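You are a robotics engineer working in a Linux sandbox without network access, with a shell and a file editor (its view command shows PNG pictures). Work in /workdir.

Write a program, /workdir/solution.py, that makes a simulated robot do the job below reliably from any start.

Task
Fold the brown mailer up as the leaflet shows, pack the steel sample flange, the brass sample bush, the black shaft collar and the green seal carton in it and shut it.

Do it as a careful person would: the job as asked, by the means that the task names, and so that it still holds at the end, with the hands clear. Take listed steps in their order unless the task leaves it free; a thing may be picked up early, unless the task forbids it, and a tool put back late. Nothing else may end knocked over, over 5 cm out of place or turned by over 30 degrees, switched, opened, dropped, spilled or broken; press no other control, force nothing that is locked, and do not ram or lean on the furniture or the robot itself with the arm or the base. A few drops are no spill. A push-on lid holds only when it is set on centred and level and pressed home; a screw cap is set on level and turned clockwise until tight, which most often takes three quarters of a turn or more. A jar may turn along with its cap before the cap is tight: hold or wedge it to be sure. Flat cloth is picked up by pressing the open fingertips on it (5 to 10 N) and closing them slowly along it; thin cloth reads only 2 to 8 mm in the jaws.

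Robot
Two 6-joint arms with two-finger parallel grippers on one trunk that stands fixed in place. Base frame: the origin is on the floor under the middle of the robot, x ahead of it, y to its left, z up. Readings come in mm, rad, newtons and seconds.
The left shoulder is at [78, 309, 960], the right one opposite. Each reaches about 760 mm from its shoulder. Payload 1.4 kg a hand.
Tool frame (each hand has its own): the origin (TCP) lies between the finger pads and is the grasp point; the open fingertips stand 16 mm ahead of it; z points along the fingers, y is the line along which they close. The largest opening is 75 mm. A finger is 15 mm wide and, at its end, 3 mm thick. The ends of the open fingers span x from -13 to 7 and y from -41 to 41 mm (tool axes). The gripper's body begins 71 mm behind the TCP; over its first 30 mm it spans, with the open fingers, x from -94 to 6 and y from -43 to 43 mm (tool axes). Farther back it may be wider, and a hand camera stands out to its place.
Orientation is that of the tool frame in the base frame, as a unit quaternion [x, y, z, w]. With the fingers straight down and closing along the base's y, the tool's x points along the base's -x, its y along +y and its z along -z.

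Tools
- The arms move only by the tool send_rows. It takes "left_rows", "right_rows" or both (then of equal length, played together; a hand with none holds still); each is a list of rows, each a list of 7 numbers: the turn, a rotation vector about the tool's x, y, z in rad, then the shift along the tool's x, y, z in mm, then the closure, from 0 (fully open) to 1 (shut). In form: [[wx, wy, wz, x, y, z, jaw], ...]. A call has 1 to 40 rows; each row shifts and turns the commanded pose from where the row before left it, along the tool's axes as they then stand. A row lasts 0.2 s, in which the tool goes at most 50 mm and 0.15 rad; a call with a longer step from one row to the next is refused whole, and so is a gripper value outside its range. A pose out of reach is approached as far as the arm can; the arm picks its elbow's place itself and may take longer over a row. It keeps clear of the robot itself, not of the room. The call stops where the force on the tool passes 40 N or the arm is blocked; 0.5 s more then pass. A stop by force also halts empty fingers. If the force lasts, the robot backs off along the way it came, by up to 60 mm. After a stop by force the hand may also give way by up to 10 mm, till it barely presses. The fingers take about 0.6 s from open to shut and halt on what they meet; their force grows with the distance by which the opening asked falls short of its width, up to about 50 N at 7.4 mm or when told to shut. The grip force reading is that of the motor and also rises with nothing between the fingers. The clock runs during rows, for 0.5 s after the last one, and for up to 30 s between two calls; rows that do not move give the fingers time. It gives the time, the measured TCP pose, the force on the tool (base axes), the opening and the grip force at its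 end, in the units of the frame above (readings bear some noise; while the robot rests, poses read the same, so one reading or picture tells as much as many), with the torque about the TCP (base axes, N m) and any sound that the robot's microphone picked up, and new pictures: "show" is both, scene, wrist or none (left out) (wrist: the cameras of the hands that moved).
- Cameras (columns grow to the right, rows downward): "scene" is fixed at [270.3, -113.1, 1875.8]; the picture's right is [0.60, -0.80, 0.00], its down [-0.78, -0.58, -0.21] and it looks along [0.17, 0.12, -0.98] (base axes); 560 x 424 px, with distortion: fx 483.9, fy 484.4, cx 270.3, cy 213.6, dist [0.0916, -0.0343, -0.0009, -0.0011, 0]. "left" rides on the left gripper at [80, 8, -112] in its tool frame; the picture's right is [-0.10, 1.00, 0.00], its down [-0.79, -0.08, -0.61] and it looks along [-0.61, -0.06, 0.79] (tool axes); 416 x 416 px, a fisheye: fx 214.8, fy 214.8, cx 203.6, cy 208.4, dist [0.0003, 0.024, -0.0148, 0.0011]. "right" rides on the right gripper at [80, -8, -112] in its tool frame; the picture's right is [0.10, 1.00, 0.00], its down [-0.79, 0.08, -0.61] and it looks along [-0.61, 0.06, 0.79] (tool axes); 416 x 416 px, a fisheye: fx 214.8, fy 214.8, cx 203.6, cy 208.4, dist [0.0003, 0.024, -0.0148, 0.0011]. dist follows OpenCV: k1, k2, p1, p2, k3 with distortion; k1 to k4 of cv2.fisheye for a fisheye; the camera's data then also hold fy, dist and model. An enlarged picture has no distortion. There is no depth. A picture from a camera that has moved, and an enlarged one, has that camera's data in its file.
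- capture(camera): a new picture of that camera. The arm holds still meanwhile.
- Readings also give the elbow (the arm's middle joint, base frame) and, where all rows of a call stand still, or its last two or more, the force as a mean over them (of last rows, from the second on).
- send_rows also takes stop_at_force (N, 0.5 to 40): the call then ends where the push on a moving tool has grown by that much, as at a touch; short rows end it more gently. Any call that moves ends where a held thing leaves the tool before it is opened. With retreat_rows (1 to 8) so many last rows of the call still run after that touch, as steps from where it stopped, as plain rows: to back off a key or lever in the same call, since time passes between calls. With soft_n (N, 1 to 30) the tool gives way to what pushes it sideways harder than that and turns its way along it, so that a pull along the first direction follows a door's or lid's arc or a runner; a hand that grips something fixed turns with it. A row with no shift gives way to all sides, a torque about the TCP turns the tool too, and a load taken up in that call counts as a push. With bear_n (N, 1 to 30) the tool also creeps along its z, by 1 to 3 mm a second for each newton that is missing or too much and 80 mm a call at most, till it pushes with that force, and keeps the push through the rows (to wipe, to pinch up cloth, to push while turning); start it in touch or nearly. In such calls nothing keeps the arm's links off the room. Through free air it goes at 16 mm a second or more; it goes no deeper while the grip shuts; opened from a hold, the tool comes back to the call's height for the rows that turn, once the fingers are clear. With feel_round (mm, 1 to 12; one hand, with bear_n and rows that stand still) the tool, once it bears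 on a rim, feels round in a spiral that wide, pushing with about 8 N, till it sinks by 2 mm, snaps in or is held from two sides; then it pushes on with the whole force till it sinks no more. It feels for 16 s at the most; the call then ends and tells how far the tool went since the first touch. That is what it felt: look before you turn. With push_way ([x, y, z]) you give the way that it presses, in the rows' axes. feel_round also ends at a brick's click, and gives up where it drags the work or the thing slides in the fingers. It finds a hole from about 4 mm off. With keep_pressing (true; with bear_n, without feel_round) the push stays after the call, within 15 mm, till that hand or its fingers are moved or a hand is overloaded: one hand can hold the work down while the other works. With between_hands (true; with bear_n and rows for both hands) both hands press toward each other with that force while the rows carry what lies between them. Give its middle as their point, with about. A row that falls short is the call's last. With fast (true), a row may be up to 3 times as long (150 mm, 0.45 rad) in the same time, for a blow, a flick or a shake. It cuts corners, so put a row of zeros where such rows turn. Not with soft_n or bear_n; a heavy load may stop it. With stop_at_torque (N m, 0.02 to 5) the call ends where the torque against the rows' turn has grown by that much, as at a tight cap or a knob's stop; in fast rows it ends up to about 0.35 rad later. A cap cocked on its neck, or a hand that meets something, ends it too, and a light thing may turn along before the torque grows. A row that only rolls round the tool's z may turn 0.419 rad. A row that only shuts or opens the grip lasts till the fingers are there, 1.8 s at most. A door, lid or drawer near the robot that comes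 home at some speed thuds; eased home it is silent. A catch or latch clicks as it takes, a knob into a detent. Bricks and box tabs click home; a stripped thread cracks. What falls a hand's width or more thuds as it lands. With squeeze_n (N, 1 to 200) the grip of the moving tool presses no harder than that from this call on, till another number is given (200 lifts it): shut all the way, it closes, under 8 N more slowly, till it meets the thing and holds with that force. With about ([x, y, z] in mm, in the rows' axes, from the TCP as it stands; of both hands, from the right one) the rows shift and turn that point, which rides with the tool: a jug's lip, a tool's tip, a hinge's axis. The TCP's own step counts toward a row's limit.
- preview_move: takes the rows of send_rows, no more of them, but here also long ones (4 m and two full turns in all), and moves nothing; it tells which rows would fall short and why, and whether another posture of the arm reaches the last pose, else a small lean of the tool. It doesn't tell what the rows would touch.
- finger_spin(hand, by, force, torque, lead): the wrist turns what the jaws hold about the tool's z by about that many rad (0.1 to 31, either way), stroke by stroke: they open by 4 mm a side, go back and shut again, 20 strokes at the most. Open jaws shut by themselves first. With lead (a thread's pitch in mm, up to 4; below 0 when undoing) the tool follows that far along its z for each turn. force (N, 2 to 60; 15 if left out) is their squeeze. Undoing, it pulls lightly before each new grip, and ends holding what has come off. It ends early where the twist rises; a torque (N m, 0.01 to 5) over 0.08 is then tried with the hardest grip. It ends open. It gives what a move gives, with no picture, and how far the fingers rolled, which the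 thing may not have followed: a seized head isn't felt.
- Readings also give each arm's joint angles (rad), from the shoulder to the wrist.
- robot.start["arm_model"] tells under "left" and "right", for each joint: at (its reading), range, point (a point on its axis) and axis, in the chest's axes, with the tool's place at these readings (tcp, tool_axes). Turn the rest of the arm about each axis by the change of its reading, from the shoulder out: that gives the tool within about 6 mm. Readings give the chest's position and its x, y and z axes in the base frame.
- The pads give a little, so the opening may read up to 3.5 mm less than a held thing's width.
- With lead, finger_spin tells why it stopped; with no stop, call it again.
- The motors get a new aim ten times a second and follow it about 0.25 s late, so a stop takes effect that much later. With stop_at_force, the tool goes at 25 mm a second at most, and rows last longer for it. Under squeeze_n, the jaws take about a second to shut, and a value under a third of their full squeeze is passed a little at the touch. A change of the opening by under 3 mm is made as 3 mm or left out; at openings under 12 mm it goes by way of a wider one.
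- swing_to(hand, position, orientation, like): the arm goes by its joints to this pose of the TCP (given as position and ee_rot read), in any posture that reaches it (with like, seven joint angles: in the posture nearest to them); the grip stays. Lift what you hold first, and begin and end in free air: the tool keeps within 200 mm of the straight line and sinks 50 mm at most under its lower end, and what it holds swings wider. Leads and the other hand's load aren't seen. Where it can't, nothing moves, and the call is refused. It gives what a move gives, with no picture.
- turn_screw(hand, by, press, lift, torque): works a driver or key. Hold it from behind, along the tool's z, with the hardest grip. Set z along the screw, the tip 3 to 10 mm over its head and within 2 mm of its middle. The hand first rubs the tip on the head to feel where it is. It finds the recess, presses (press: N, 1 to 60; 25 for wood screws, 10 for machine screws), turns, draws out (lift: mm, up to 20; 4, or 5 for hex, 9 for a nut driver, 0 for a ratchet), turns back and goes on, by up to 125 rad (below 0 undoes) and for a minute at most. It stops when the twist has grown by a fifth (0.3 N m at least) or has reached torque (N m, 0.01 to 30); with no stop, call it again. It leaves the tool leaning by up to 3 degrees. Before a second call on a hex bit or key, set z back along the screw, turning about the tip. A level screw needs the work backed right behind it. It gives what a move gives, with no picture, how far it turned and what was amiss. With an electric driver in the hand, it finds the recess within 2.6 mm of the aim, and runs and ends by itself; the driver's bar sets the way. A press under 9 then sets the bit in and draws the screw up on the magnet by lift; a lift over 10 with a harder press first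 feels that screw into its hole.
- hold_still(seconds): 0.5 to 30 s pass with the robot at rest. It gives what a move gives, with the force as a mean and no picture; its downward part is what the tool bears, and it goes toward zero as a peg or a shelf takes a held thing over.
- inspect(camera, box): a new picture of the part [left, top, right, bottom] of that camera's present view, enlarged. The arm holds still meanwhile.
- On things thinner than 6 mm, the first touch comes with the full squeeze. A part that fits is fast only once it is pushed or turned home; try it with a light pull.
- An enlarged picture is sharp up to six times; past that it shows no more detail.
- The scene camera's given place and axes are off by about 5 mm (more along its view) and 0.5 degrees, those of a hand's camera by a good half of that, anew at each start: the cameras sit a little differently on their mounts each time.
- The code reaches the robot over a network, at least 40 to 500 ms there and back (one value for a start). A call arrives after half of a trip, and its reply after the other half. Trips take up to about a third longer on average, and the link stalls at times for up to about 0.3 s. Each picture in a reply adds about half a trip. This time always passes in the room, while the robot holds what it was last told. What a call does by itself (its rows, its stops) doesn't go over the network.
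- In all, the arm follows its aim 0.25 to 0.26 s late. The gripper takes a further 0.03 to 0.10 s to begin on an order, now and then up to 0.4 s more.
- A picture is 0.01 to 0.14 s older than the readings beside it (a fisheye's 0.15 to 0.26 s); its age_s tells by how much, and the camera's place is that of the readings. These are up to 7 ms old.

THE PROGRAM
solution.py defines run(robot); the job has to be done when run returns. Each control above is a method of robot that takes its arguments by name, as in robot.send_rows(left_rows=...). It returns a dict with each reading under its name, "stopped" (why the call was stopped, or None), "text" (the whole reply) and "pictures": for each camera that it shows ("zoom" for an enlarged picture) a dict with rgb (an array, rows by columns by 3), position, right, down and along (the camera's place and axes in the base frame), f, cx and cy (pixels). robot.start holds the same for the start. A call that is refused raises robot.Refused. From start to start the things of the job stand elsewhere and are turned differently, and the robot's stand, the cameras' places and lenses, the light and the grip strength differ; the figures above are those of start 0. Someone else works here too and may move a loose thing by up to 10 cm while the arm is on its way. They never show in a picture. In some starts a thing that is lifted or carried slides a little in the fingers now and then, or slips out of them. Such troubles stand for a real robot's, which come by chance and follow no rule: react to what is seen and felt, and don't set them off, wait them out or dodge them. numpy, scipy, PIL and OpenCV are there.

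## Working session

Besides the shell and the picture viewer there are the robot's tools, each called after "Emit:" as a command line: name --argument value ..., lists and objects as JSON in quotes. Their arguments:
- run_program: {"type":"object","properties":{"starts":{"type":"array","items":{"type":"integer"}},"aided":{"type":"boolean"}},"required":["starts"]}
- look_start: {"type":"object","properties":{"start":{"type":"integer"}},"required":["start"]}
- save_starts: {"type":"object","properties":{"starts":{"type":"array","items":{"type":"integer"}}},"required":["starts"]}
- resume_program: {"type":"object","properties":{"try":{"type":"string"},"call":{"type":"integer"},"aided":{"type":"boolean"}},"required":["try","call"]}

Start 0 reads:
time: 0.0
left_position: [361.3, 481.3, 933.7]
left_ee_rot: [-0.003, 1.0, 0.008, 0.008]
left_ft_force: [-0.1, -0.6, 0.6]
left_moment: [0.01, -0.04, -0.01]
left_opening: 75.0
left_grasp_force: 0.0
left_joint angles: [-0.48, 0.445, 0.0, 1.459, 1.215, 1.578, -0.475]
left_elbow: [178.9, 362.1, 1198.1]
right_position: [236.1, -491.4, 976.3]
right_ee_rot: [0.003, 1.0, -0.004, 0.001]
right_ft_force: [0.4, 0.1, 0.6]
right_moment: [0.02, 0.02, -0.03]
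right_opening: 75.0
right_grasp_force: 0.2
right_joint angles: [-0.714, 0.068, 0.0, 1.77, 1.297, 1.578, -0.709]
right_elbow: [89.0, -325.0, 1223.1]
chest position: [0.1, 0.3, 959.9]
chest axes: [[1.0, 0.0, 0.0], [0.0, 1.0, 0.0], [0.0, 0.0, 1.0]]
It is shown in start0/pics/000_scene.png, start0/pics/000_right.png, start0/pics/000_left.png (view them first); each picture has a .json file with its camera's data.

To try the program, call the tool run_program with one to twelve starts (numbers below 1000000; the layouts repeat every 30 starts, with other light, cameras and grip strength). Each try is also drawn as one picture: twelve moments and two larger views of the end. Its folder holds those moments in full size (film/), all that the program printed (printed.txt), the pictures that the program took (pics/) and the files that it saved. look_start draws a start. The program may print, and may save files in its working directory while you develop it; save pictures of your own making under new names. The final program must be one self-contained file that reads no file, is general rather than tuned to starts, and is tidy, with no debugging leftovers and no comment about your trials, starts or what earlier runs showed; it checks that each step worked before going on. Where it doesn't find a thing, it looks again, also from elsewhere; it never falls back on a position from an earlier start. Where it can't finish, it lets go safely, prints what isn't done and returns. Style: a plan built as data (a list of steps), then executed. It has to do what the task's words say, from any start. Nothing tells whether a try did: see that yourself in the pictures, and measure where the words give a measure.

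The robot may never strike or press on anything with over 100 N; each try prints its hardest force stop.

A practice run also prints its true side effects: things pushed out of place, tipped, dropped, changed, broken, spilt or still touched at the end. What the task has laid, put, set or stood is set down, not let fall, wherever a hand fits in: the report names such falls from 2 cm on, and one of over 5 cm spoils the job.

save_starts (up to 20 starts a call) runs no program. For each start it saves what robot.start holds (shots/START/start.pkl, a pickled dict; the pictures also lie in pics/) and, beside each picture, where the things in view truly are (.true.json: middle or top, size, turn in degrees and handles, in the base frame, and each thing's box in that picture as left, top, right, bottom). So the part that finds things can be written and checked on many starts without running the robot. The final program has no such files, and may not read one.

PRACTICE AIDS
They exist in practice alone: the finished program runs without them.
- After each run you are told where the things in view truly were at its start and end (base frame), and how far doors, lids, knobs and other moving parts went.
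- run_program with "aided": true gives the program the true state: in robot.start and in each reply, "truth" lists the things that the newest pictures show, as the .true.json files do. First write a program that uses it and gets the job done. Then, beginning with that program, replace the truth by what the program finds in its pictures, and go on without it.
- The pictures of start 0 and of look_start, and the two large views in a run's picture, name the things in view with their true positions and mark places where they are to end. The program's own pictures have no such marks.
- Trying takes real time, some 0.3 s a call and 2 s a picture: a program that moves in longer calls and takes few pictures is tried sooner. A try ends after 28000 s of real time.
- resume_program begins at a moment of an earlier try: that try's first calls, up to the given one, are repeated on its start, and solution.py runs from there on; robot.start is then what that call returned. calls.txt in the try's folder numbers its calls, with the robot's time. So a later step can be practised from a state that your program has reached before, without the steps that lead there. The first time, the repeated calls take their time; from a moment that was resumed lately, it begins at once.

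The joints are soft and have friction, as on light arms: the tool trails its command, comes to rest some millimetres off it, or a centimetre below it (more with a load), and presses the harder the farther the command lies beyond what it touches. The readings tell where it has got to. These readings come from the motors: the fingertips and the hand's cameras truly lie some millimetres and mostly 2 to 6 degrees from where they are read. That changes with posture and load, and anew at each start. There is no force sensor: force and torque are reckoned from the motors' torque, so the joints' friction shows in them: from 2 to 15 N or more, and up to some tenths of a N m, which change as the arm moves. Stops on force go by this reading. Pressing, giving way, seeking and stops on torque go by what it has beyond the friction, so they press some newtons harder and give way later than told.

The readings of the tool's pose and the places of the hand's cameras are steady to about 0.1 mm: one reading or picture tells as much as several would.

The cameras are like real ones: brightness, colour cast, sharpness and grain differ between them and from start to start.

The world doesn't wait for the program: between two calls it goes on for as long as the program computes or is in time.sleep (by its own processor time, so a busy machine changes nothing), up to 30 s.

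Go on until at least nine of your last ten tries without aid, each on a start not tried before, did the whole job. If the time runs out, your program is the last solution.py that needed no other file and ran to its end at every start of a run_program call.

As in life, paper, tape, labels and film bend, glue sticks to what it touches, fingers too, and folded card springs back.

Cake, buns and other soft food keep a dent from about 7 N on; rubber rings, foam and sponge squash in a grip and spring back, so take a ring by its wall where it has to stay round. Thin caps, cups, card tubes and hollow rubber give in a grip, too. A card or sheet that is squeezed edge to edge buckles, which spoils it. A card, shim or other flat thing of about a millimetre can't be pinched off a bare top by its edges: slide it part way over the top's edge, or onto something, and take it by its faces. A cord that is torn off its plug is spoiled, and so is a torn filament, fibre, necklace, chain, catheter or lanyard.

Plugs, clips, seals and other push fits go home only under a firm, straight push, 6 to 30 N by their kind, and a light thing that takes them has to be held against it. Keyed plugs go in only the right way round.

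```bash
cd /workdir; ls -laR . | head -60; cat start0/pics/*.json
```

```text
.:
total 16
drwxr-xr-x  4 agent agent 4096 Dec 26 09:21 .
drwxr-xr-x 22 root  root  4096 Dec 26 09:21 ..
drwxr-xr-x  2 agent agent 4096 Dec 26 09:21 pics
drwxr-xr-x  3 agent agent 4096 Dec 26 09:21 start0

./pics:
total 8
drwxr-xr-x 2 agent agent 4096 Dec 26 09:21 .
drwxr-xr-x 4 agent agent 4096 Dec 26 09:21 ..

./start0:
total 12
drwxr-xr-x 3 agent agent 4096 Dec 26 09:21 .
drwxr-xr-x 4 agent agent 4096 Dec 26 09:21 ..
drwxr-xr-x 2 agent agent 4096 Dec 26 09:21 pics

./start0/pics:
total 772
drwxr-xr-x 2 agent agent   4096 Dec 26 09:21 .
drwxr-xr-x 3 agent agent   4096 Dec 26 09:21 ..
-rw-r--r-- 1 agent agent    272 Jan  1  1970 000_left.json
-rw-r--r-- 1 agent agent 214136 Jan  1  1970 000_left.png
-rw-r--r-- 1 agent agent    271 Jan  1  1970 000_right.json
-rw-r--r-- 1 agent agent 240224 Jan  1  1970 000_right.png
-rw-r--r-- 1 agent agent    276 Jan  1  1970 000_scene.json
-rw-r--r-- 1 agent agent 308027 Jan  1  1970 000_scene.png
{"position": [279.2, 487.0, 1044.2], "right": [0.0932, 0.9955, 0.0171], "down": [0.7778, -0.0834, 0.6229], "along": [0.6215, -0.0448, -0.7821], "f": 214.8, "cx": 203.6, "cy": 208.4, "fy": 214.8, "dist": [0.0003, 0.024, -0.0148, 0.0011], "model": "fisheye", "age_s": 0.223}{"position": [155.8, -497.6, 1087.7], "right": [-0.092, 0.9957, -0.0097], "down": [0.7869, 0.0787, 0.612], "along": [0.6101, 0.0487, -0.7908], "f": 214.8, "cx": 203.6, "cy": 208.4, "fy": 214.8, "dist": [0.0003, 0.024, -0.0148, 0.0011], "model": "fisheye", "age_s": 0.189}{"position": [270.3, -113.1, 1875.8], "right": [0.5969, -0.8023, 0.0], "down": [-0.7846, -0.5837, -0.209], "along": [0.1677, 0.1247, -0.9779], "f": 483.9, "cx": 270.3, "cy": 213.6, "fy": 484.4, "dist": [0.0916, -0.0343, -0.0009, -0.0011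, 0], "model": "radial", "age_s": 0.016}
```

View /workdir/start0/pics/000_scene.png

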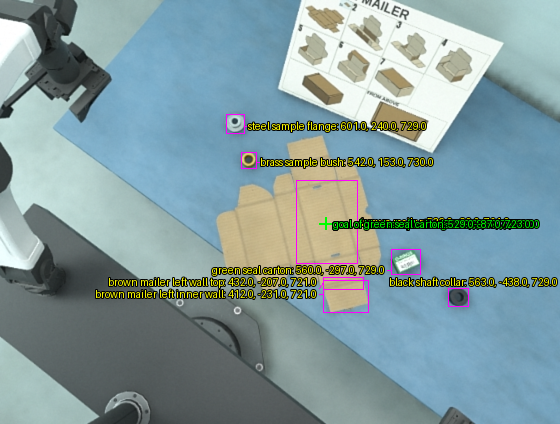

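View /workdir/start0/pics/000_right.png

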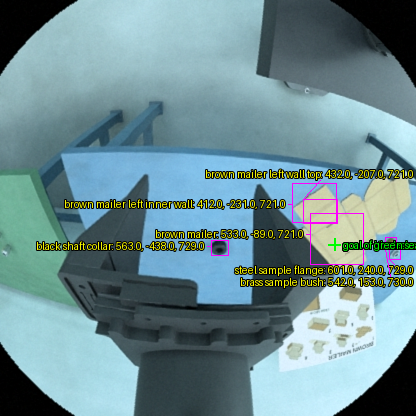

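View /workdir/start0/pics/000_left.png

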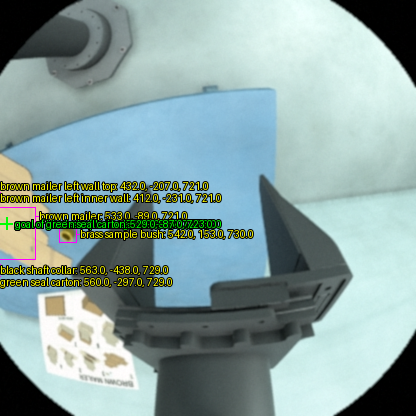

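Emit:
save_starts --starts '[0,1,2,3,4,5,6,7,8,9,10,11,12,13,14,15,16,17,18,19]'

```text
shots/0: start.pkl, pics/000_scene.true.json, pics/000_right.true.json, pics/000_left.true.json
shots/1: start.pkl, pics/000_scene.true.json, pics/000_right.true.json, pics/000_left.true.json
shots/2: start.pkl, pics/000_scene.true.json, pics/000_right.true.json, pics/000_left.true.json
shots/3: start.pkl, pics/000_scene.true.json, pics/000_right.true.json, pics/000_left.true.json
shots/4: start.pkl, pics/000_scene.true.json, pics/000_right.true.json, pics/000_left.true.json
shots/5: start.pkl, pics/000_scene.true.json, pics/000_right.true.json, pics/000_left.true.json
shots/6: start.pkl, pics/000_scene.true.json, pics/000_right.true.json, pics/000_left.true.json
shots/7: start.pkl, pics/000_scene.true.json, pics/000_right.true.json, pics/000_left.true.json
shots/8: start.pkl, pics/000_scene.true.json, pics/000_right.true.json, pics/000_left.true.json
shots/9: start.pkl, pics/000_scene.true.json, pics/000_right.true.json, pics/000_left.true.json
shots/10: start.pkl, pics/000_scene.true.json, pics/000_right.true.json, pics/000_left.true.json
shots/11: start.pkl, pics/000_scene.true.json, pics/000_right.true.json, pics/000_left.true.json
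shots/12: start.pkl, pics/000_scene.true.json, pics/000_right.true.json, pics/000_left.true.json
shots/13: start.pkl, pics/000_scene.true.json, pics/000_right.true.json, pics/000_left.true.json
shots/14: start.pkl, pics/000_scene.true.json, pics/000_right.true.json, pics/000_left.true.json
shots/15: start.pkl, pics/000_scene.true.json, pics/000_right.true.json, pics/000_left.true.json
shots/16: start.pkl, pics/000_scene.true.json, pics/000_right.true.json, pics/000_left.true.json
shots/17: start.pkl, pics/000_scene.true.json, pics/000_right.true.json, pics/000_left.true.json
shots/18: start.pkl, pics/000_scene.true.json, pics/000_right.true.json, pics/000_left.true.json
shots/19: start.pkl, pics/000_scene.true.json, pics/000_right.true.json, pics/000_left.true.json
```

```bash
cd /workdir; nproc; free -g; python3 -c "import sys,numpy,scipy,cv2,PIL;print(sys.version,numpy.__version__,scipy.__version__,cv2.__version__)"; pip list 2>/dev/null
```

```text
2
               total        used        free      shared  buff/cache   available
Mem:               3           0           3           0           0           3
Swap:              0           0           0
3.13.15 (main, Aug  5 2026, 12:25:43) [GCC 15.3.0] 2.3.5 1.16.1 4.12.0
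```

Emit:
save_starts --starts '[20,21,22,23,24,25,26,27,28,29]'

```text
shots/20: start.pkl, pics/000_scene.true.json, pics/000_right.true.json, pics/000_left.true.json
shots/21: start.pkl, pics/000_scene.true.json, pics/000_right.true.json, pics/000_left.true.json
shots/22: start.pkl, pics/000_scene.true.json, pics/000_right.true.json, pics/000_left.true.json
shots/23: start.pkl, pics/000_scene.true.json, pics/000_right.true.json, pics/000_left.true.json
shots/24: start.pkl, pics/000_scene.true.json, pics/000_right.true.json, pics/000_left.true.json
shots/25: start.pkl, pics/000_scene.true.json, pics/000_right.true.json, pics/000_left.true.json
shots/26: start.pkl, pics/000_scene.true.json, pics/000_right.true.json, pics/000_left.true.json
shots/27: start.pkl, pics/000_scene.true.json, pics/000_right.true.json, pics/000_left.true.json
shots/28: start.pkl, pics/000_scene.true.json, pics/000_right.true.json, pics/000_left.true.json
shots/29: start.pkl, pics/000_scene.true.json, pics/000_right.true.json, pics/000_left.true.json
```

```bash
cd /workdir; ls -R shots/0; cat shots/0/pics/000_scene.true.json; python3 -c "
import pickle
s=pickle.load(open('shots/0/start.pkl','rb'))
for k,v in s.items():
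    if k=='pictures':
        for c,p in v.items(): print(c,{a:(b if a!='rgb' else b.shape) for a,b in p.items()})
    else: print(k,repr(v))
"
```

```text
shots/0:
pics
start.pkl

shots/0/pics:
000_left.json
000_left.png
000_left.true.json
000_right.json
000_right.png
000_right.true.json
000_scene.json
000_scene.png
000_scene.true.json
{"time_s": 0.0, "things": [{"name": "brown mailer", "centre": [533.0, -89.0, 721.0], "size": [186.0, 103.0, 3.0], "yaw": 50.0, "tilt": 0, "foot_top_z": [720.0, 723.0], "box": [296, 180, 357, 263]}, {"name": "steel sample flange", "centre": [601.0, 240.0, 729.0], "size": [48.0, 48.0, 19.0], "yaw": -136.0, "tilt": 0, "foot_top_z": [720.0, 739.0], "box": [226, 114, 244, 133]}, {"name": "brown mailer inside", "top": [529.0, -87.0, 723.0], "size": [142.0, 76.0], "yaw": 50.0}, {"name": "brass sample bush", "centre": [542.0, 153.0, 730.0], "size": [34.0, 34.0, 20.0], "yaw": -73.0, "tilt": 0, "foot_top_z": [720.0, 740.0], "box": [241, 152, 256, 168]}, {"name": "black shaft collar", "centre": [563.0, -438.0, 729.0], "size": [40.0, 40.0, 18.0], "yaw": 21.0, "tilt": 0, "foot_top_z": [720.0, 738.0], "box": [448, 288, 468, 306]}, {"name": "green seal carton", "centre": [560.0, -297.0, 729.0], "size": [56.0, 38.0, 19.0], "yaw": -30.0, "tilt": 0, "foot_top_z": [720.0, 739.0], "box": [391, 249, 420, 274]}, {"name": "brown mailer left inner wall", "centre": [412.0, -231.0, 721.0], "handles": [[398.0, -247.0, 721.0]], "moves": "turns", "axis": [-0.76, 0.65, 0.0], "pivot": [430.0, -210.0, 721.0], "now": -0.0, "shut_open": [90.0, 0.0], "box": [323, 280, 368, 312]}, {"name": "brown mailer left wall top", "centre": [432.0, -207.0, 721.0], "moves": "turns", "axis": [-0.76, 0.65, 0.0], "pivot": [435.0, -205.0, 721.0], "now": -0.0, "shut_open": [90.0, 0.0], "box":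 [323, 277, 363, 289]}]}stopped None
text 'time: 0.0\nleft_position: [361.3, 481.3, 933.7]\nleft_ee_rot: [-0.003, 1.0, 0.008, 0.008]\nleft_ft_force: [-0.1, -0.6, 0.6]\nleft_moment: [0.01, -0.04, -0.01]\nleft_opening: 75.0\nleft_grasp_force: 0.0\nleft_joint angles: [-0.48, 0.445, 0.0, 1.459, 1.215, 1.578, -0.475]\nleft_elbow: [178.9, 362.1, 1198.1]\nright_position: [236.1, -491.4, 976.3]\nright_ee_rot: [0.003, 1.0, -0.004, 0.001]\nright_ft_force: [0.4, 0.1, 0.6]\nright_moment: [0.02, 0.02, -0.03]\nright_opening: 75.0\nright_grasp_force: 0.2\nright_joint angles: [-0.714, 0.068, 0.0, 1.77, 1.297, 1.578, -0.709]\nright_elbow: [89.0, -325.0, 1223.1]\nchest position: [0.1, 0.3, 959.9]\nchest axes: [[1.0, 0.0, 0.0], [0.0, 1.0, 0.0], [0.0, 0.0, 1.0]]'
time 0.0
left_position [361.3, 481.3, 933.7]
left_ee_rot [-0.003, 1.0, 0.008, 0.008]
left_ft_force [-0.1, -0.6, 0.6]
left_moment [0.01, -0.04, -0.01]
left_opening 75.0
left_grasp_force 0.0
left_joint angles [-0.48, 0.445, 0.0, 1.459, 1.215, 1.578, -0.475]
left_elbow [178.9, 362.1, 1198.1]
right_position [236.1, -491.4, 976.3]
right_ee_rot [0.003, 1.0, -0.004, 0.001]
right_ft_force [0.4, 0.1, 0.6]
right_moment [0.02, 0.02, -0.03]
right_opening 75.0
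right_grasp_force 0.2
right_joint angles [-0.714, 0.068, 0.0, 1.77, 1.297, 1.578, -0.709]
right_elbow [89.0, -325.0, 1223.1]
chest position [0.1, 0.3, 959.9]
chest axes [[1.0, 0.0, 0.0], [0.0, 1.0, 0.0], [0.0, 0.0, 1.0]]
scene {'position': array([ 270.3, -113.1, 1875.8]), 'right': array([ 0.5969, -0.8023,  0.    ]), 'down': array([-0.7846, -0.5837, -0.209 ]), 'along': array([ 0.1677,  0.1247, -0.9779]), 'f': 483.9, 'cx': 270.3, 'cy': 213.6, 'fy': 484.4, 'dist': array([ 0.0916, -0.0343, -0.0009, -0.0011,  0.    ]), 'model': 'radial', 'age_s': 0.016, 'rgb': (424, 560, 3)}
right {'position': array([ 155.8, -497.6, 1087.7]), 'right': array([-0.092 ,  0.9957, -0.0097]), 'down': array([0.7869, 0.0787, 0.612 ]), 'along': array([ 0.6101,  0.0487, -0.7908]), 'f': 214.8, 'cx': 203.6, 'cy': 208.4, 'fy': 214.8, 'dist': array([ 0.0003,  0.024 , -0.0148,  0.0011]), 'model': 'fisheye', 'age_s': 0.189, 'rgb': (416, 416, 3)}
left {'position': array([ 279.2,  487. , 1044.2]), 'right': array([0.0932, 0.9955, 0.0171]), 'down': array([ 0.7778, -0.0834,  0.6229]), 'along': array([ 0.6215, -0.0448, -0.7821]), 'f': 214.8, 'cx': 203.6, 'cy': 208.4, 'fy': 214.8, 'dist': array([ 0.0003,  0.024 , -0.0148,  0.0011]), 'model': 'fisheye', 'age_s': 0.223, 'rgb': (416, 416, 3)}
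arm_model {'left': {'at': [-0.48049, 0.44593, 0.0, 1.45892, 1.21545, 1.5776, -0.47543], 'range': [[-2.58309, 3.01942], [-1.53589, 2.05949], [0.0, 0.0], [0.03491, 3.05433], [-1.53589, 1.53589], [0.03491, 3.10669], [-2.05949, 2.05949]], 'point': [[60.0, 300.0, -40.9], [77.7, 309.2, 0.0], [77.7, 309.2, 0.0], [178.7, 361.8, 238.2], [401.4, 477.9, 214.6], [437.8, 496.9, 141.4], [403.3, 479.2, 105.3]], 'axis': [[0.0, 0.0, -1.0], [-0.4623, 0.8867, 0.0], [0.0, 0.0, 0.0], [-0.4623, 0.8867, 0.0], [-0.4623, 0.8867, 0.0], [0.8865, 0.4622, 0.0213], [-0.0157, -0.0159, 0.9998]], 'slides': [False, False, False, False, False, False, False], 'tcp': [361.4, 481.1, -26.4], 'tool_axes': [[-0.9999, -0.0051, -0.0158], [-0.0053, 0.9999, 0.0158], [0.0157, 0.0159, -0.9998]]}, 'right': {'at': [-0.71297, 0.06824, 0.0, 1.76976, 1.29678, 1.57725, -0.70843], 'range': [[-2.58309, 3.01942], [-1.53589, 2.05949], [0.0, 0.0], [0.03491, 3.05433], [-1.53589, 1.53589], [0.03491, 3.10669], [-2.05949, 2.05949]], 'point': [[60.0, -300.0, -40.9], [75.1, -313.1, 0.0], [75.1, -313.1, 0.0], [88.7, -324.8, 263.4], [279.5, -489.8, 256.6], [309.7, -516.0, 182.9], [279.9, -490.4, 147.3]], 'axis': [[0.0, 0.0, 1.0], [0.6541, 0.7564, 0.0], [0.0, 0.0, 0.0], [0.6541, 0.7564, 0.0], [0.6541, 0.7564, 0.0], [-0.7564, 0.6541, -0.0069], [0.001, -0.0094, -1.0]], 'slides': [False, False, False, False, False, False, False], 'tcp': [236.0, -491.5, 16.3], 'tool_axes': [[-1.0, 0.0046, -0.0011], [0.0046, 0.9999, -0.0094], [0.001, -0.0094, -1.0]]}}
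```

```bash
cd /workdir; python3 -c "
import json,pickle
for s in range(30):
    t=json.load(open(f'shots/{s}/pics/000_scene.true.json'))['things']
    st=pickle.load(open(f'shots/{s}/start.pkl','rb'))
    print(s, st['scene']['position'], st['chest position'], st['left_position'], st['right_position'])
    for x in t: print('    ',x['name'],x.get('centre',x.get('top')),x.get('size'),x.get('yaw'),x.get('pivot',''),x.get('axis',''),x.get('handles',''))
"
python3 -c "
from PIL import Image
import pickle
for k in range(3):
    W=Image.new('RGB',(560*4,424*3))
    for i in range(12):
        s=k*12+i
        if s>=30: break
        st=pickle.load(open(f'/workdir/shots/{s}/start.pkl','rb'))
        W.paste(Image.fromarray(st['scene']['rgb']),(560*(i%4),424*(i//4)))
    W.save(f'/tmp/m{k}.png')
"
```

```text
Traceback (most recent call last):
  File "<string>", line 6, in <module>
    print(s, st['scene']['position'], st['chest position'], st['left_position'], st['right_position'])
             ~~^^^^^^^^^
KeyError: 'scene'
Traceback (most recent call last):
  File "<string>", line 10, in <module>
    W.paste(Image.fromarray(st['scene']['rgb']),(560*(i%4),424*(i//4)))
                            ~~^^^^^^^^^
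KeyError: 'scene'
```

View /tmp/m0.png

```text
The path /tmp/m0.png does not exist. Please provide a valid path.
```

```bash
cd /workdir; python3 -c "
import json,pickle
for s in range(30):
    t=json.load(open(f'shots/{s}/pics/000_scene.true.json'))['things']
    st=pickle.load(open(f'shots/{s}/start.pkl','rb'))
    print(s, st['pictures']['scene']['position'], st['left_position'], st['right_position'])
    print('    ', ' | '.join('%s %s %s %s'%(x['name'].split()[-1],[int(v) for v in x.get('centre',x.get('top'))],[int(v) for v in x.get('size',[])],x.get('yaw','')) for x in t if 'wall' not in x['name']))
"
python3 -c "
from PIL import Image
import pickle
for k in range(3):
    W=Image.new('RGB',(560*4,424*3))
    for i in range(12):
        s=k*12+i
        if s>=30: break
        st=pickle.load(open(f'/workdir/shots/{s}/start.pkl','rb'))
        W.paste(Image.fromarray(st['pictures']['scene']['rgb']),(560*(i%4),424*(i//4)))
    W.save(f'/tmp/m{k}.png')
"
```

```text
0 [ 270.3 -113.1 1875.8] [361.3, 481.3, 933.7] [236.1, -491.4, 976.3]
     mailer [533, -89, 721] [186, 103, 3] 50.0 | flange [601, 240, 729] [48, 48, 19] -136.0 | inside [529, -87, 723] [142, 76] 50.0 | bush [542, 153, 730] [34, 34, 20] -73.0 | collar [563, -438, 729] [40, 40, 18] 21.0 | carton [560, -297, 729] [56, 38, 19] -30.0
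1 [ 268.7 -131.2 1798.7] [339.9, 206.6, 932.6] [373.6, -457.7, 927.4]
     mailer [448, 155, 721] [186, 103, 3] -68.0 | flange [526, 396, 729] [48, 48, 19] -169.0 | inside [452, 156, 723] [142, 76] -68.0 | bush [623, 416, 730] [34, 34, 20] -5.0 | collar [577, -61, 729] [40, 40, 18] -105.0 | carton [663, -325, 729] [56, 38, 19] -59.0 | ear [333, 229, 721] []  | ear [479, 288, 721] []  | ear [417, 21, 721] []  | wing [558, 310, 721] [] 
2 [ 287.2  -99.4 1767.7] [353.8, 178.4, 932.8] [320.5, -92.2, 932.7]
     mailer [393, 41, 721] [186, 103, 3] -120.0 | flange [593, 308, 729] [48, 48, 19] 70.0 | inside [397, 39, 723] [142, 76] -120.0 | bush [451, 365, 730] [34, 34, 20] 139.0 | collar [622, -182, 729] [40, 40, 18] 102.0 | carton [464, -298, 729] [56, 38, 19] -83.0 | ear [380, 178, 721] []  | ear [406, -95, 721] []  | ear [269, -17, 721] [] 
3 [ 144.5  -99.8 1726.4] [357.2, 167.9, 933.9] [320.5, -90.4, 934.0]
     mailer [387, 27, 721] [186, 103, 3] -90.0 | flange [505, 419, 729] [48, 48, 19] 58.0 | inside [391, 27, 723] [142, 76] -90.0 | bush [330, 317, 730] [34, 34, 20] 64.0 | collar [581, -182, 729] [40, 40, 18] 97.0 | carton [406, -259, 729] [56, 38, 19] -142.0 | ear [308, -85, 721] []  | ear [309, 140, 721] []  | ear [467, 140, 721] [] 
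4 [ 244.4   76.9 1865.5] [384.6, 433.5, 933.5] [202.7, -514.3, 1005.4]
     mailer [459, -147, 721] [186, 103, 3] -102.0 | flange [440, 139, 729] [48, 48, 19] -24.0 | inside [463, -148, 723] [142, 76] -102.0 | bush [657, 74, 730] [34, 34, 20] -63.0 | collar [589, -423, 729] [40, 40, 18] -118.0 | carton [576, -513, 729] [56, 38, 19] -82.0 | ear [359, -241, 721] [] 
5 [ 193.6 -176.  1725.7] [260.0, 470.1, 1021.1] [306.0, -132.6, 983.9]
     mailer [381, 29, 721] [186, 103, 3] -103.0 | flange [369, 367, 729] [48, 48, 19] -158.0 | inside [385, 28, 723] [142, 76] -103.0 | bush [642, 194, 730] [34, 34, 20] 106.0 | collar [421, -310, 729] [40, 40, 18] -79.0 | carton [534, -273, 729] [56, 38, 19] -59.0 | ear [278, -63, 721] []  | ear [432, -99, 721] []  | wing [513, -108, 721] []  | lid [536, -8, 721] []  | ear [329, 156, 721] [] 
6 [ 218.1 -201.4 1768. ] [271.0, 50.6, 968.8] [239.4, -491.3, 987.9]
     mailer [418, -70, 721] [186, 103, 3] -97.0 | flange [386, 281, 729] [48, 48, 19] 176.0 | inside [422, -71, 723] [142, 76] -97.0 | bush [548, 138, 730] [34, 34, 20] -7.0 | collar [586, -376, 729] [40, 40, 18] 172.0 | carton [610, -284, 729] [56, 38, 19] 77.0 | ear [354, 51, 721] []  | ear [325, -172, 721] []  | ear [511, 31, 721] [] 
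7 [ 352.  -247.4 1789.7] [326.6, 64.5, 934.0] [318.2, -233.0, 1004.5]
     mailer [433, -92, 721] [186, 103, 3] -81.0 | flange [423, 196, 729] [48, 48, 19] -154.0 | inside [437, -92, 723] [142, 76] -81.0 | bush [573, 195, 730] [34, 34, 20] -97.0 | collar [561, -293, 729] [40, 40, 18] 113.0 | carton [363, -327, 729] [56, 38, 19] 10.0 | ear [338, 7, 721] []  | ear [494, 31, 721] []  | ear [372, -216, 721] [] 
8 [  44.2  686.8 1393. ] [310.3, 120.9, 970.5] [310.5, -128.4, 954.9]
     mailer [340, 5, 721] [186, 103, 3] -111.0 | flange [405, 369, 729] [48, 48, 19] -105.0 | inside [344, 4, 723] [142, 76] -111.0 | bush [452, 275, 730] [34, 34, 20] 50.0 | collar [546, -225, 729] [40, 40, 18] -11.0 | carton [413, -379, 729] [56, 38, 19] 164.0 | ear [373, -128, 721] []  | ear [308, 139, 721] []  | ear [226, -71, 721] []  | wing [452, -149, 721] [] 
9 [ 255.9 -307.3 1725.2] [316.2, 93.0, 933.9] [311.5, -246.2, 931.4]
     mailer [443, -66, 721] [186, 103, 3] -100.0 | flange [561, 138, 729] [48, 48, 19] 101.0 | inside [447, -66, 723] [142, 76] -100.0 | bush [507, 231, 730] [34, 34, 20] -64.0 | collar [527, -385, 729] [40, 40, 18] 174.0 | carton [428, -337, 729] [56, 38, 19] 178.0 | ear [385, 59, 721] []  | ear [346, -163, 721] []  | ear [502, -190, 721] [] 
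10 [ 338.    28.6 1731.3] [344.0, 193.9, 932.3] [320.4, -90.8, 932.9]
     mailer [469, 59, 721] [186, 103, 3] -101.0 | flange [404, 313, 729] [48, 48, 19] -100.0 | inside [473, 59, 723] [142, 76] -101.0 | bush [690, 257, 730] [34, 34, 20] 161.0 | collar [426, -301, 729] [40, 40, 18] -56.0 | carton [494, -210, 729] [56, 38, 19] 33.0 | ear [413, 185, 721] []  | ear [370, -36, 721] []  | ear [525, -66, 721] [] 
11 [ 325.8 -117.5 1754.4] [269.4, 41.1, 961.4] [359.2, -244.6, 932.1]
     mailer [470, -146, 721] [186, 103, 3] -53.0 | flange [533, 315, 729] [48, 48, 19] 157.0 | inside [474, -144, 723] [142, 76] -53.0 | bush [483, 210, 730] [34, 34, 20] 140.0 | collar [455, -424, 729] [40, 40, 18] 147.0 | carton [669, -376, 729] [56, 38, 19] -179.0 | ear [474, -283, 721] []  | ear [340, -103, 721] [] 
12 [ 304.7  198.2 1715.1] [321.5, 98.1, 933.2] [371.6, -142.8, 932.2]
     mailer [508, 22, 721] [186, 103, 3] -137.0 | flange [554, 270, 729] [48, 48, 19] 54.0 | inside [511, 19, 723] [142, 76] -137.0 | bush [395, 184, 730] [34, 34, 20] 165.0 | collar [543, -303, 729] [40, 40, 18] -14.0 | carton [427, -246, 729] [56, 38, 19] 94.0 | ear [372, 4, 721] []  | ear [480, -112, 721] []  | wing [541, -165, 721] []  | ear [537, 157, 721] []  | lid [617, -95, 721] [] 
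13 [ 177.7 -331.8 2006.4] [369.5, 138.6, 933.2] [365.1, -212.9, 932.3]
     mailer [402, -75, 721] [186, 103, 3] -116.0 | flange [287, 226, 729] [48, 48, 19] 87.0 | inside [406, -77, 723] [142, 76] -116.0 | bush [563, 191, 730] [34, 34, 20] 13.0 | collar [458, -284, 729] [40, 40, 18] -95.0 | carton [548, -313, 729] [56, 38, 19] -116.0 | ear [424, -210, 721] []  | ear [380, 61, 721] []  | ear [282, -141, 721] []  | wing [500, -237, 721] [] 
14 [ 158.2 -128.7 1761.8] [318.2, 106.3, 957.3] [259.0, -470.0, 1015.4]
     mailer [414, -15, 721] [186, 103, 3] -84.0 | flange [363, 288, 729] [48, 48, 19] -167.0 | inside [418, -15, 723] [142, 76] -84.0 | bush [500, 265, 730] [34, 34, 20] 93.0 | collar [505, -233, 729] [40, 40, 18] 64.0 | carton [566, -346, 729] [56, 38, 19] -19.0 | ear [324, 89, 721] []  | ear [481, 105, 721] []  | ear [347, -135, 721] []  | wing [563, 104, 721] [] 
15 [ 268.  -158.1 1763. ] [328.4, 222.4, 998.2] [258.0, -85.9, 1012.9]
     mailer [370, 107, 721] [186, 103, 3] -116.0 | flange [425, 379, 729] [48, 48, 19] 93.0 | inside [374, 105, 723] [142, 76] -116.0 | bush [617, 174, 730] [34, 34, 20] -83.0 | collar [516, -195, 729] [40, 40, 18] -130.0 | carton [382, -257, 729] [56, 38, 19] -68.0 | ear [349, 243, 721] []  | ear [249, 42, 721] []  | ear [491, 173, 721] [] 
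16 [ 249.7  138.5 1798.7] [363.1, 151.6, 933.7] [384.7, -190.8, 934.5]
     mailer [411, 11, 721] [186, 103, 3] 39.0 | flange [471, 241, 729] [48, 48, 19] 173.0 | inside [408, 14, 723] [142, 76] 39.0 | bush [397, 398, 730] [34, 34, 20] 30.0 | collar [400, -371, 729] [40, 40, 18] -40.0 | carton [453, -226, 729] [56, 38, 19] -53.0 | lid [311, 136, 721] []  | wing [392, 200, 721] []  | ear [372, -121, 721] []  | ear [449, 143, 721] []  | flap [264, 194, 721] []  | wing [231, 72, 721] [] 
17 [ 123.1   82.8 2063.7] [300.2, 151.6, 973.5] [328.9, -71.8, 933.9]
     mailer [434, 11, 721] [186, 103, 3] -19.0 | flange [416, 380, 729] [48, 48, 19] 102.0 | inside [435, 14, 723] [142, 76] -19.0 | bush [499, 440, 730] [34, 34, 20] -176.0 | collar [355, -165, 729] [40, 40, 18] -148.0 | carton [691, -200, 729] [56, 38, 19] 59.0 | ear [302, -29, 721] []  | ear [353, 121, 721] []  | wing [387, 195, 721] []  | ear [516, -100, 721] [] 
18 [ 139.9 -306.5 1718.9] [322.2, 88.0, 927.1] [322.9, -228.3, 932.2]
     mailer [342, -94, 721] [186, 103, 3] -82.0 | flange [280, 221, 729] [48, 48, 19] 166.0 | inside [346, -93, 723] [142, 76] -82.0 | bush [354, 233, 730] [34, 34, 20] -38.0 | collar [445, -372, 729] [40, 40, 18] 124.0 | carton [354, -369, 729] [56, 38, 19] 108.0 | ear [280, -216, 721] []  | ear [404, 29, 721] []  | ear [248, 6, 721] []  | ear [437, -193, 721] [] 
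19 [ 308.4   27.7 1826.1] [330.4, 521.5, 954.7] [313.3, -115.3, 965.4]
     mailer [489, 8, 721] [186, 103, 3] 47.0 | flange [636, 334, 729] [48, 48, 19] -141.0 | inside [487, 11, 723] [142, 76] 47.0 | bush [448, 278, 730] [34, 34, 20] -3.0 | collar [612, -355, 729] [40, 40, 18] -134.0 | carton [504, -324, 729] [56, 38, 19] 122.0 | ear [355, -20, 721] []  | ear [470, -128, 721] []  | wing [302, 42, 721] []  | lid [373, 117, 721] []  | flap [318, 169, 721] [] 
20 [  36.5 -292.4 2035.9] [270.5, 21.8, 968.0] [343.9, -328.8, 958.7]
     mailer [535, -125, 721] [186, 103, 3] 49.0 | flange [460, 132, 729] [48, 48, 19] -83.0 | inside [532, -122, 723] [142, 76] 49.0 | bush [578, 81, 730] [34, 34, 20] 38.0 | collar [578, -409, 729] [40, 40, 18] 104.0 | carton [491, -465, 729] [56, 38, 19] 131.0 | flap [358, 29, 721] []  | wing [347, -97, 721] []  | lid [415, -20, 721] []  | ear [402, -157, 721] []  | ear [521, -261, 721] []  | wing [482, 58, 721] [] 
21 [ 312.2  744.1 1806.3] [365.5, 149.9, 932.9] [257.6, -466.5, 959.0]
     mailer [436, 30, 721] [186, 103, 3] -104.0 | flange [446, 288, 729] [48, 48, 19] -107.0 | inside [440, 29, 723] [142, 76] -104.0 | bush [573, 208, 730] [34, 34, 20] 119.0 | collar [524, -455, 729] [40, 40, 18] -19.0 | carton [594, -201, 729] [56, 38, 19] -25.0 | ear [387, 158, 721] []  | ear [540, 119, 721] []  | ear [332, -60, 721] []  | wing [616, 91, 721] [] 
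22 [ 125.3  162.  2109.2] [350.8, 179.9, 933.7] [344.0, -188.5, 964.4]
     mailer [480, -49, 721] [186, 103, 3] 35.0 | flange [552, 299, 729] [48, 48, 19] -51.0 | inside [478, -45, 723] [142, 76] 35.0 | bush [357, 329, 730] [34, 34, 20] -48.0 | collar [374, -241, 729] [40, 40, 18] 33.0 | carton [594, -240, 729] [56, 38, 19] -100.0 | flap [345, 143, 721] []  | lid [388, 82, 721] []  | wing [472, 141, 721] []  | ear [433, -178, 721] []  | wing [304, 23, 721] []  | ear [342, -49, 721] [] 
23 [ 292.   -24.2 1782.9] [240.4, 488.2, 1003.9] [320.0, -97.5, 933.5]
     mailer [433, 72, 721] [186, 103, 3] -55.0 | flange [471, 307, 729] [48, 48, 19] 135.0 | inside [436, 75, 723] [142, 76] -55.0 | bush [344, 326, 730] [34, 34, 20] -108.0 | collar [703, -175, 729] [40, 40, 18] -117.0 | carton [476, -256, 729] [56, 38, 19] 36.0 | ear [433, -65, 721] []  | ear [303, 119, 721] []  | ear [562, 26, 721] [] 
24 [  92.3 -144.1 2097.2] [280.4, 432.8, 994.2] [333.6, -212.4, 968.7]
     mailer [473, -49, 721] [186, 103, 3] -91.0 | flange [593, 198, 729] [48, 48, 19] -28.0 | inside [477, -49, 723] [142, 76] -91.0 | bush [677, 139, 730] [34, 34, 20] -61.0 | collar [437, -379, 729] [40, 40, 18] -39.0 | carton [636, -343, 729] [56, 38, 19] -45.0 | ear [392, -161, 721] []  | ear [550, -163, 721] []  | ear [395, 64, 721] []  | wing [631, -155, 721] [] 
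25 [ 170.3 -175.8 1789.5] [278.0, 579.2, 934.2] [288.6, -418.2, 950.9]
     mailer [403, 71, 721] [186, 103, 3] -71.0 | flange [504, 443, 729] [48, 48, 19] -135.0 | inside [407, 72, 723] [142, 76] -71.0 | bush [540, 352, 730] [34, 34, 20] -25.0 | collar [567, -75, 729] [40, 40, 18] -108.0 | carton [624, -211, 729] [56, 38, 19] 52.0 | ear [365, -61, 721] [] 
26 [ 262.6  -96.2 1853.8] [293.1, 161.0, 1011.6] [319.3, -94.8, 933.3]
     mailer [476, 19, 721] [186, 103, 3] -80.0 | flange [460, 326, 729] [48, 48, 19] 106.0 | inside [480, 19, 723] [142, 76] -80.0 | bush [355, 495, 730] [34, 34, 20] -35.0 | collar [561, -292, 729] [40, 40, 18] 108.0 | carton [417, -241, 729] [56, 38, 19] -32.0 | ear [417, -106, 721] []  | ear [379, 116, 721] []  | ear [573, -79, 721] [] 
27 [ 205.9 -531.4 1553.9] [320.4, 103.1, 984.4] [297.2, -150.4, 1007.6]
     mailer [396, 22, 721] [186, 103, 3] 65.0 | flange [309, 255, 729] [48, 48, 19] 63.0 | inside [392, 24, 723] [142, 76] 65.0 | bush [511, 339, 730] [34, 34, 20] 103.0 | collar [335, -333, 729] [40, 40, 18] 163.0 | carton [541, -326, 729] [56, 38, 19] -6.0 | ear [371, 157, 721] []  | wing [294, 183, 721] []  | lid [251, 89, 721] []  | flap [183, 121, 721] [] 
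28 [ 200.   -59.9 1784.7] [358.2, 167.5, 932.1] [279.1, -439.2, 988.0]
     mailer [455, 64, 721] [186, 103, 3] -64.0 | flange [497, 312, 729] [48, 48, 19] -148.0 | inside [459, 66, 723] [142, 76] -64.0 | bush [578, 363, 730] [34, 34, 20] -74.0 | collar [463, -233, 729] [40, 40, 18] -50.0 | carton [560, -257, 729] [56, 38, 19] 100.0 | ear [334, 130, 721] []  | ear [476, 200, 721] []  | wing [553, 227, 721] []  | lid [598, 135, 721] []  | ear [434, -71, 721] [] 
29 [ 129.3 -172.5 1695.7] [278.5, 184.1, 1024.8] [279.0, -435.5, 980.0]
     mailer [392, 78, 721] [186, 103, 3] -119.0 | flange [537, 280, 729] [48, 48, 19] -29.0 | inside [395, 76, 723] [142, 76] -119.0 | bush [669, 253, 730] [34, 34, 20] 177.0 | collar [603, -141, 729] [40, 40, 18] 94.0 | carton [411, -195, 729] [56, 38, 19] -154.0 | ear [378, 215, 721] []  | ear [268, 19, 721] []  | ear [516, 137, 721] [] 
```

View /tmp/m0.png

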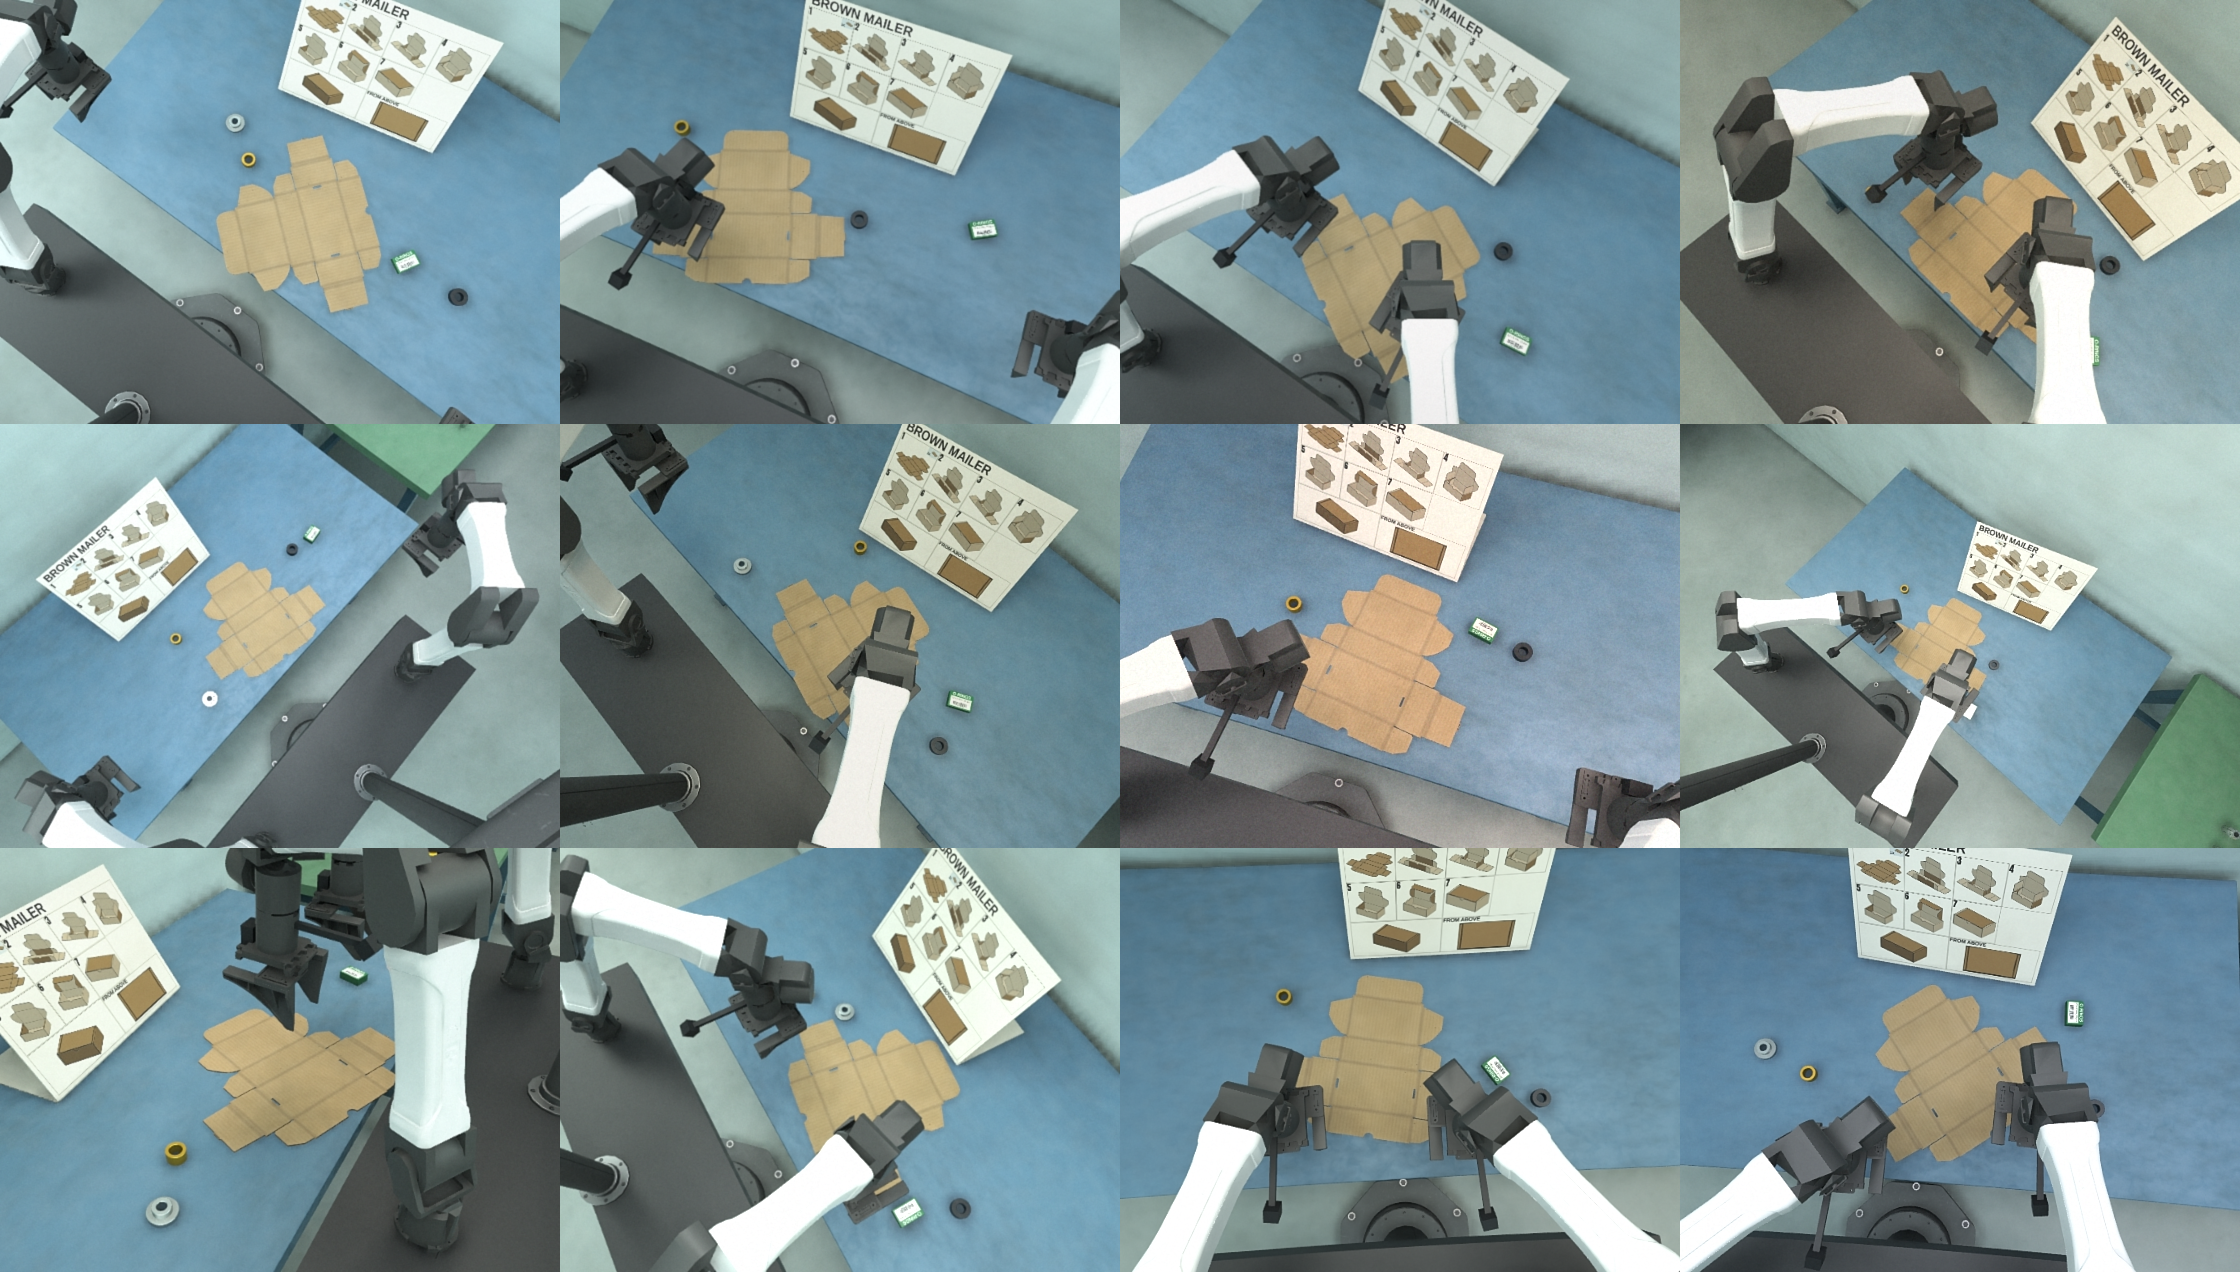

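```bash
cd /workdir; cat > solution.py <<'EOF'
import numpy as np
from PIL import Image
def run(robot):
    print([m for m in dir(robot) if not m.startswith('_')])
    boxes=[[275,0,505,160],[295,0,400,70],[380,15,485,95],[285,25,385,110],[350,55,450,150],[205,125,395,320],[270,130,385,230],[280,230,395,320],[210,170,310,295]]
    for i,b in enumerate(boxes):
        r=robot.inspect(camera='scene',box=b)
        p=r['pictures']['zoom']
        print(i,p['rgb'].shape,{k:v for k,v in p.items() if k!='rgb'}, r['time'] if 'time' in r else None)
    print(r['text'])
    print(r.get('truth'))
EOF
```

```text
(no output)
```

Emit:
run_program --starts '[0]' --aided true

```text
start 0: the program ran to its end; ended at 1 s after 9 calls; force stops 0; side effects: none; picture: runs/003_start0/film.png
truly, at the start (base frame, mm): brown mailer middle [533.0, -89.0, 721.0], turned 50.0 degrees; steel sample flange middle [601.0, 240.0, 729.0], turned -136.0 degrees; brown mailer inside top [529.0, -87.0, 723.0], turned 50.0 degrees; brass sample bush middle [542.0, 153.0, 730.0], turned -73.0 degrees; black shaft collar middle [563.0, -438.0, 729.0], turned 21.0 degrees; green seal carton middle [560.0, -297.0, 729.0], turned -30.0 degrees; brown mailer left inner wall middle [412.0, -231.0, 721.0], turned to -0.0 degrees (shut 90.0, open 0.0); brown mailer left wall top middle [432.0, -207.0, 721.0], turned to -0.0 degrees (shut 90.0, open 0.0)
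truly, at the end (base frame, mm): brown mailer middle [533.0, -89.0, 721.0], turned 50.0 degrees; steel sample flange middle [601.0, 240.0, 729.0], turned -136.0 degrees; brown mailer inside top [529.0, -87.0, 723.0], turned 50.0 degrees; brass sample bush middle [542.0, 153.0, 730.0], turned -73.0 degrees; black shaft collar middle [563.0, -438.0, 729.0], turned 21.0 degrees; green seal carton middle [560.0, -297.0, 729.0], turned -30.0 degrees; brown mailer left inner wall middle [412.0, -231.0, 721.0], turned to -0.0 degrees (shut 90.0, open 0.0); brown mailer left wall top middle [432.0, -207.0, 721.0], turned to -0.0 degrees (shut 90.0, open 0.0)
truly, parts that move: brown mailer left inner wall turns from 90 (shut) to 0 (open) degrees: -0 at the start, -0 to -0 on the way, -0 at the end; brown mailer left wall top turns from 90 (shut) to 0 (open) degrees: -0 at the start, -0 to -0 on the way, -0 at the end
9, -0.8023,  0.    ]), 'down': array([-0.7846, -0.5837, -0.209 ]), 'along': array([ 0.1677,  0.1247, -0.9779]), 'f': 2164.5, 'cx': -293.6, 'cy': 700.3, 'age_s': 0.027} None
5 (420, 560, 3) {'position': array([ 270.3, -113.1, 1875.8]), 'right': array([ 0.5969, -0.8023,  0.    ]), 'down': array([-0.7846, -0.5837, -0.209 ]), 'along': array([ 0.1677,  0.1247, -0.9779]), 'f': 1047.3, 'cx': 216.2, 'cy': 190.7, 'age_s': 0.027} None
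6 (420, 560, 3) {'position': array([ 270.3, -113.1, 1875.8]), 'right': array([ 0.5969, -0.8023,  0.    ]), 'down': array([-0.7846, -0.5837, -0.209 ]), 'along': array([ 0.1677,  0.1247, -0.9779]), 'f': 2038.8, 'cx': 40.1, 'cy': 350.8, 'age_s': 0.038} None
7 (420, 560, 3) {'position': array([ 270.3, -113.1, 1875.8]), 'right': array([ 0.5969, -0.8023,  0.    ]), 'down': array([-0.7846, -0.5837, -0.209 ]), 'along': array([ 0.1677,  0.1247, -0.9779]), 'f': 2269.6, 'cx': -33.7, 'cy': -76.7, 'age_s': 0.024} None
8 (420, 560, 3) {'position': array([ 270.3, -113.1, 1875.8]), 'right': array([ 0.5969, -0.8023,  0.    ]), 'down': array([-0.7846, -0.5837, -0.209 ]), 'along': array([ 0.1677,  0.1247, -0.9779]), 'f': 1630.8, 'cx': 314.5, 'cy': 146.6, 'age_s': 0.035} None
3.37 times; it has an f, cx and cy of its own
[{'name': 'brown mailer', 'centre': [533.0, -89.0, 721.0], 'size': [186.0, 103.0, 3.0], 'yaw': 50.0, 'tilt': 0, 'foot_top_z': [720.0, 723.0]}, {'name': 'steel sample flange', 'centre': [601.0, 240.0, 729.0], 'size': [48.0, 48.0, 19.0], 'yaw': -136.0, 'tilt': 0, 'foot_top_z': [720.0, 739.0]}, {'name': 'brown mailer inside', 'top': [529.0, -87.0, 723.0], 'size': [142.0, 76.0], 'yaw': 50.0}, {'name': 'brass sample bush', 'centre': [542.0, 153.0, 730.0], 'size': [34.0, 34.0, 20.0], 'yaw': -73.0, 'tilt': 0, 'foot_top_z': [720.0, 740.0]}, {'name': 'black shaft collar', 'centre': [563.0, -438.0, 729.0], 'size': [40.0, 40.0, 18.0], 'yaw': 21.0, 'tilt': 0, 'foot_top_z': [720.0, 738.0]}, {'name': 'green seal carton', 'centre': [560.0, -297.0, 729.0], 'size': [56.0, 38.0, 19.0], 'yaw': -30.0, 'tilt': 0, 'foot_top_z': [720.0, 739.0]}, {'name': 'brown mailer left inner wall', 'centre': [412.0, -231.0, 721.0], 'handles': [[398.0, -247.0, 721.0]], 'moves': 'turns', 'axis': [-0.76, 0.65, 0.0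], 'pivot': [430.0, -210.0, 721.0], 'now': -0.0, 'shut_open': [90.0, 0.0]}, {'name': 'brown mailer left wall top', 'centre': [432.0, -207.0, 721.0], 'moves': 'turns', 'axis': [-0.76, 0.65, 0.0], 'pivot': [435.0, -205.0, 721.0], 'now': -0.0, 'shut_open': [90.0, 0.0]}]
```

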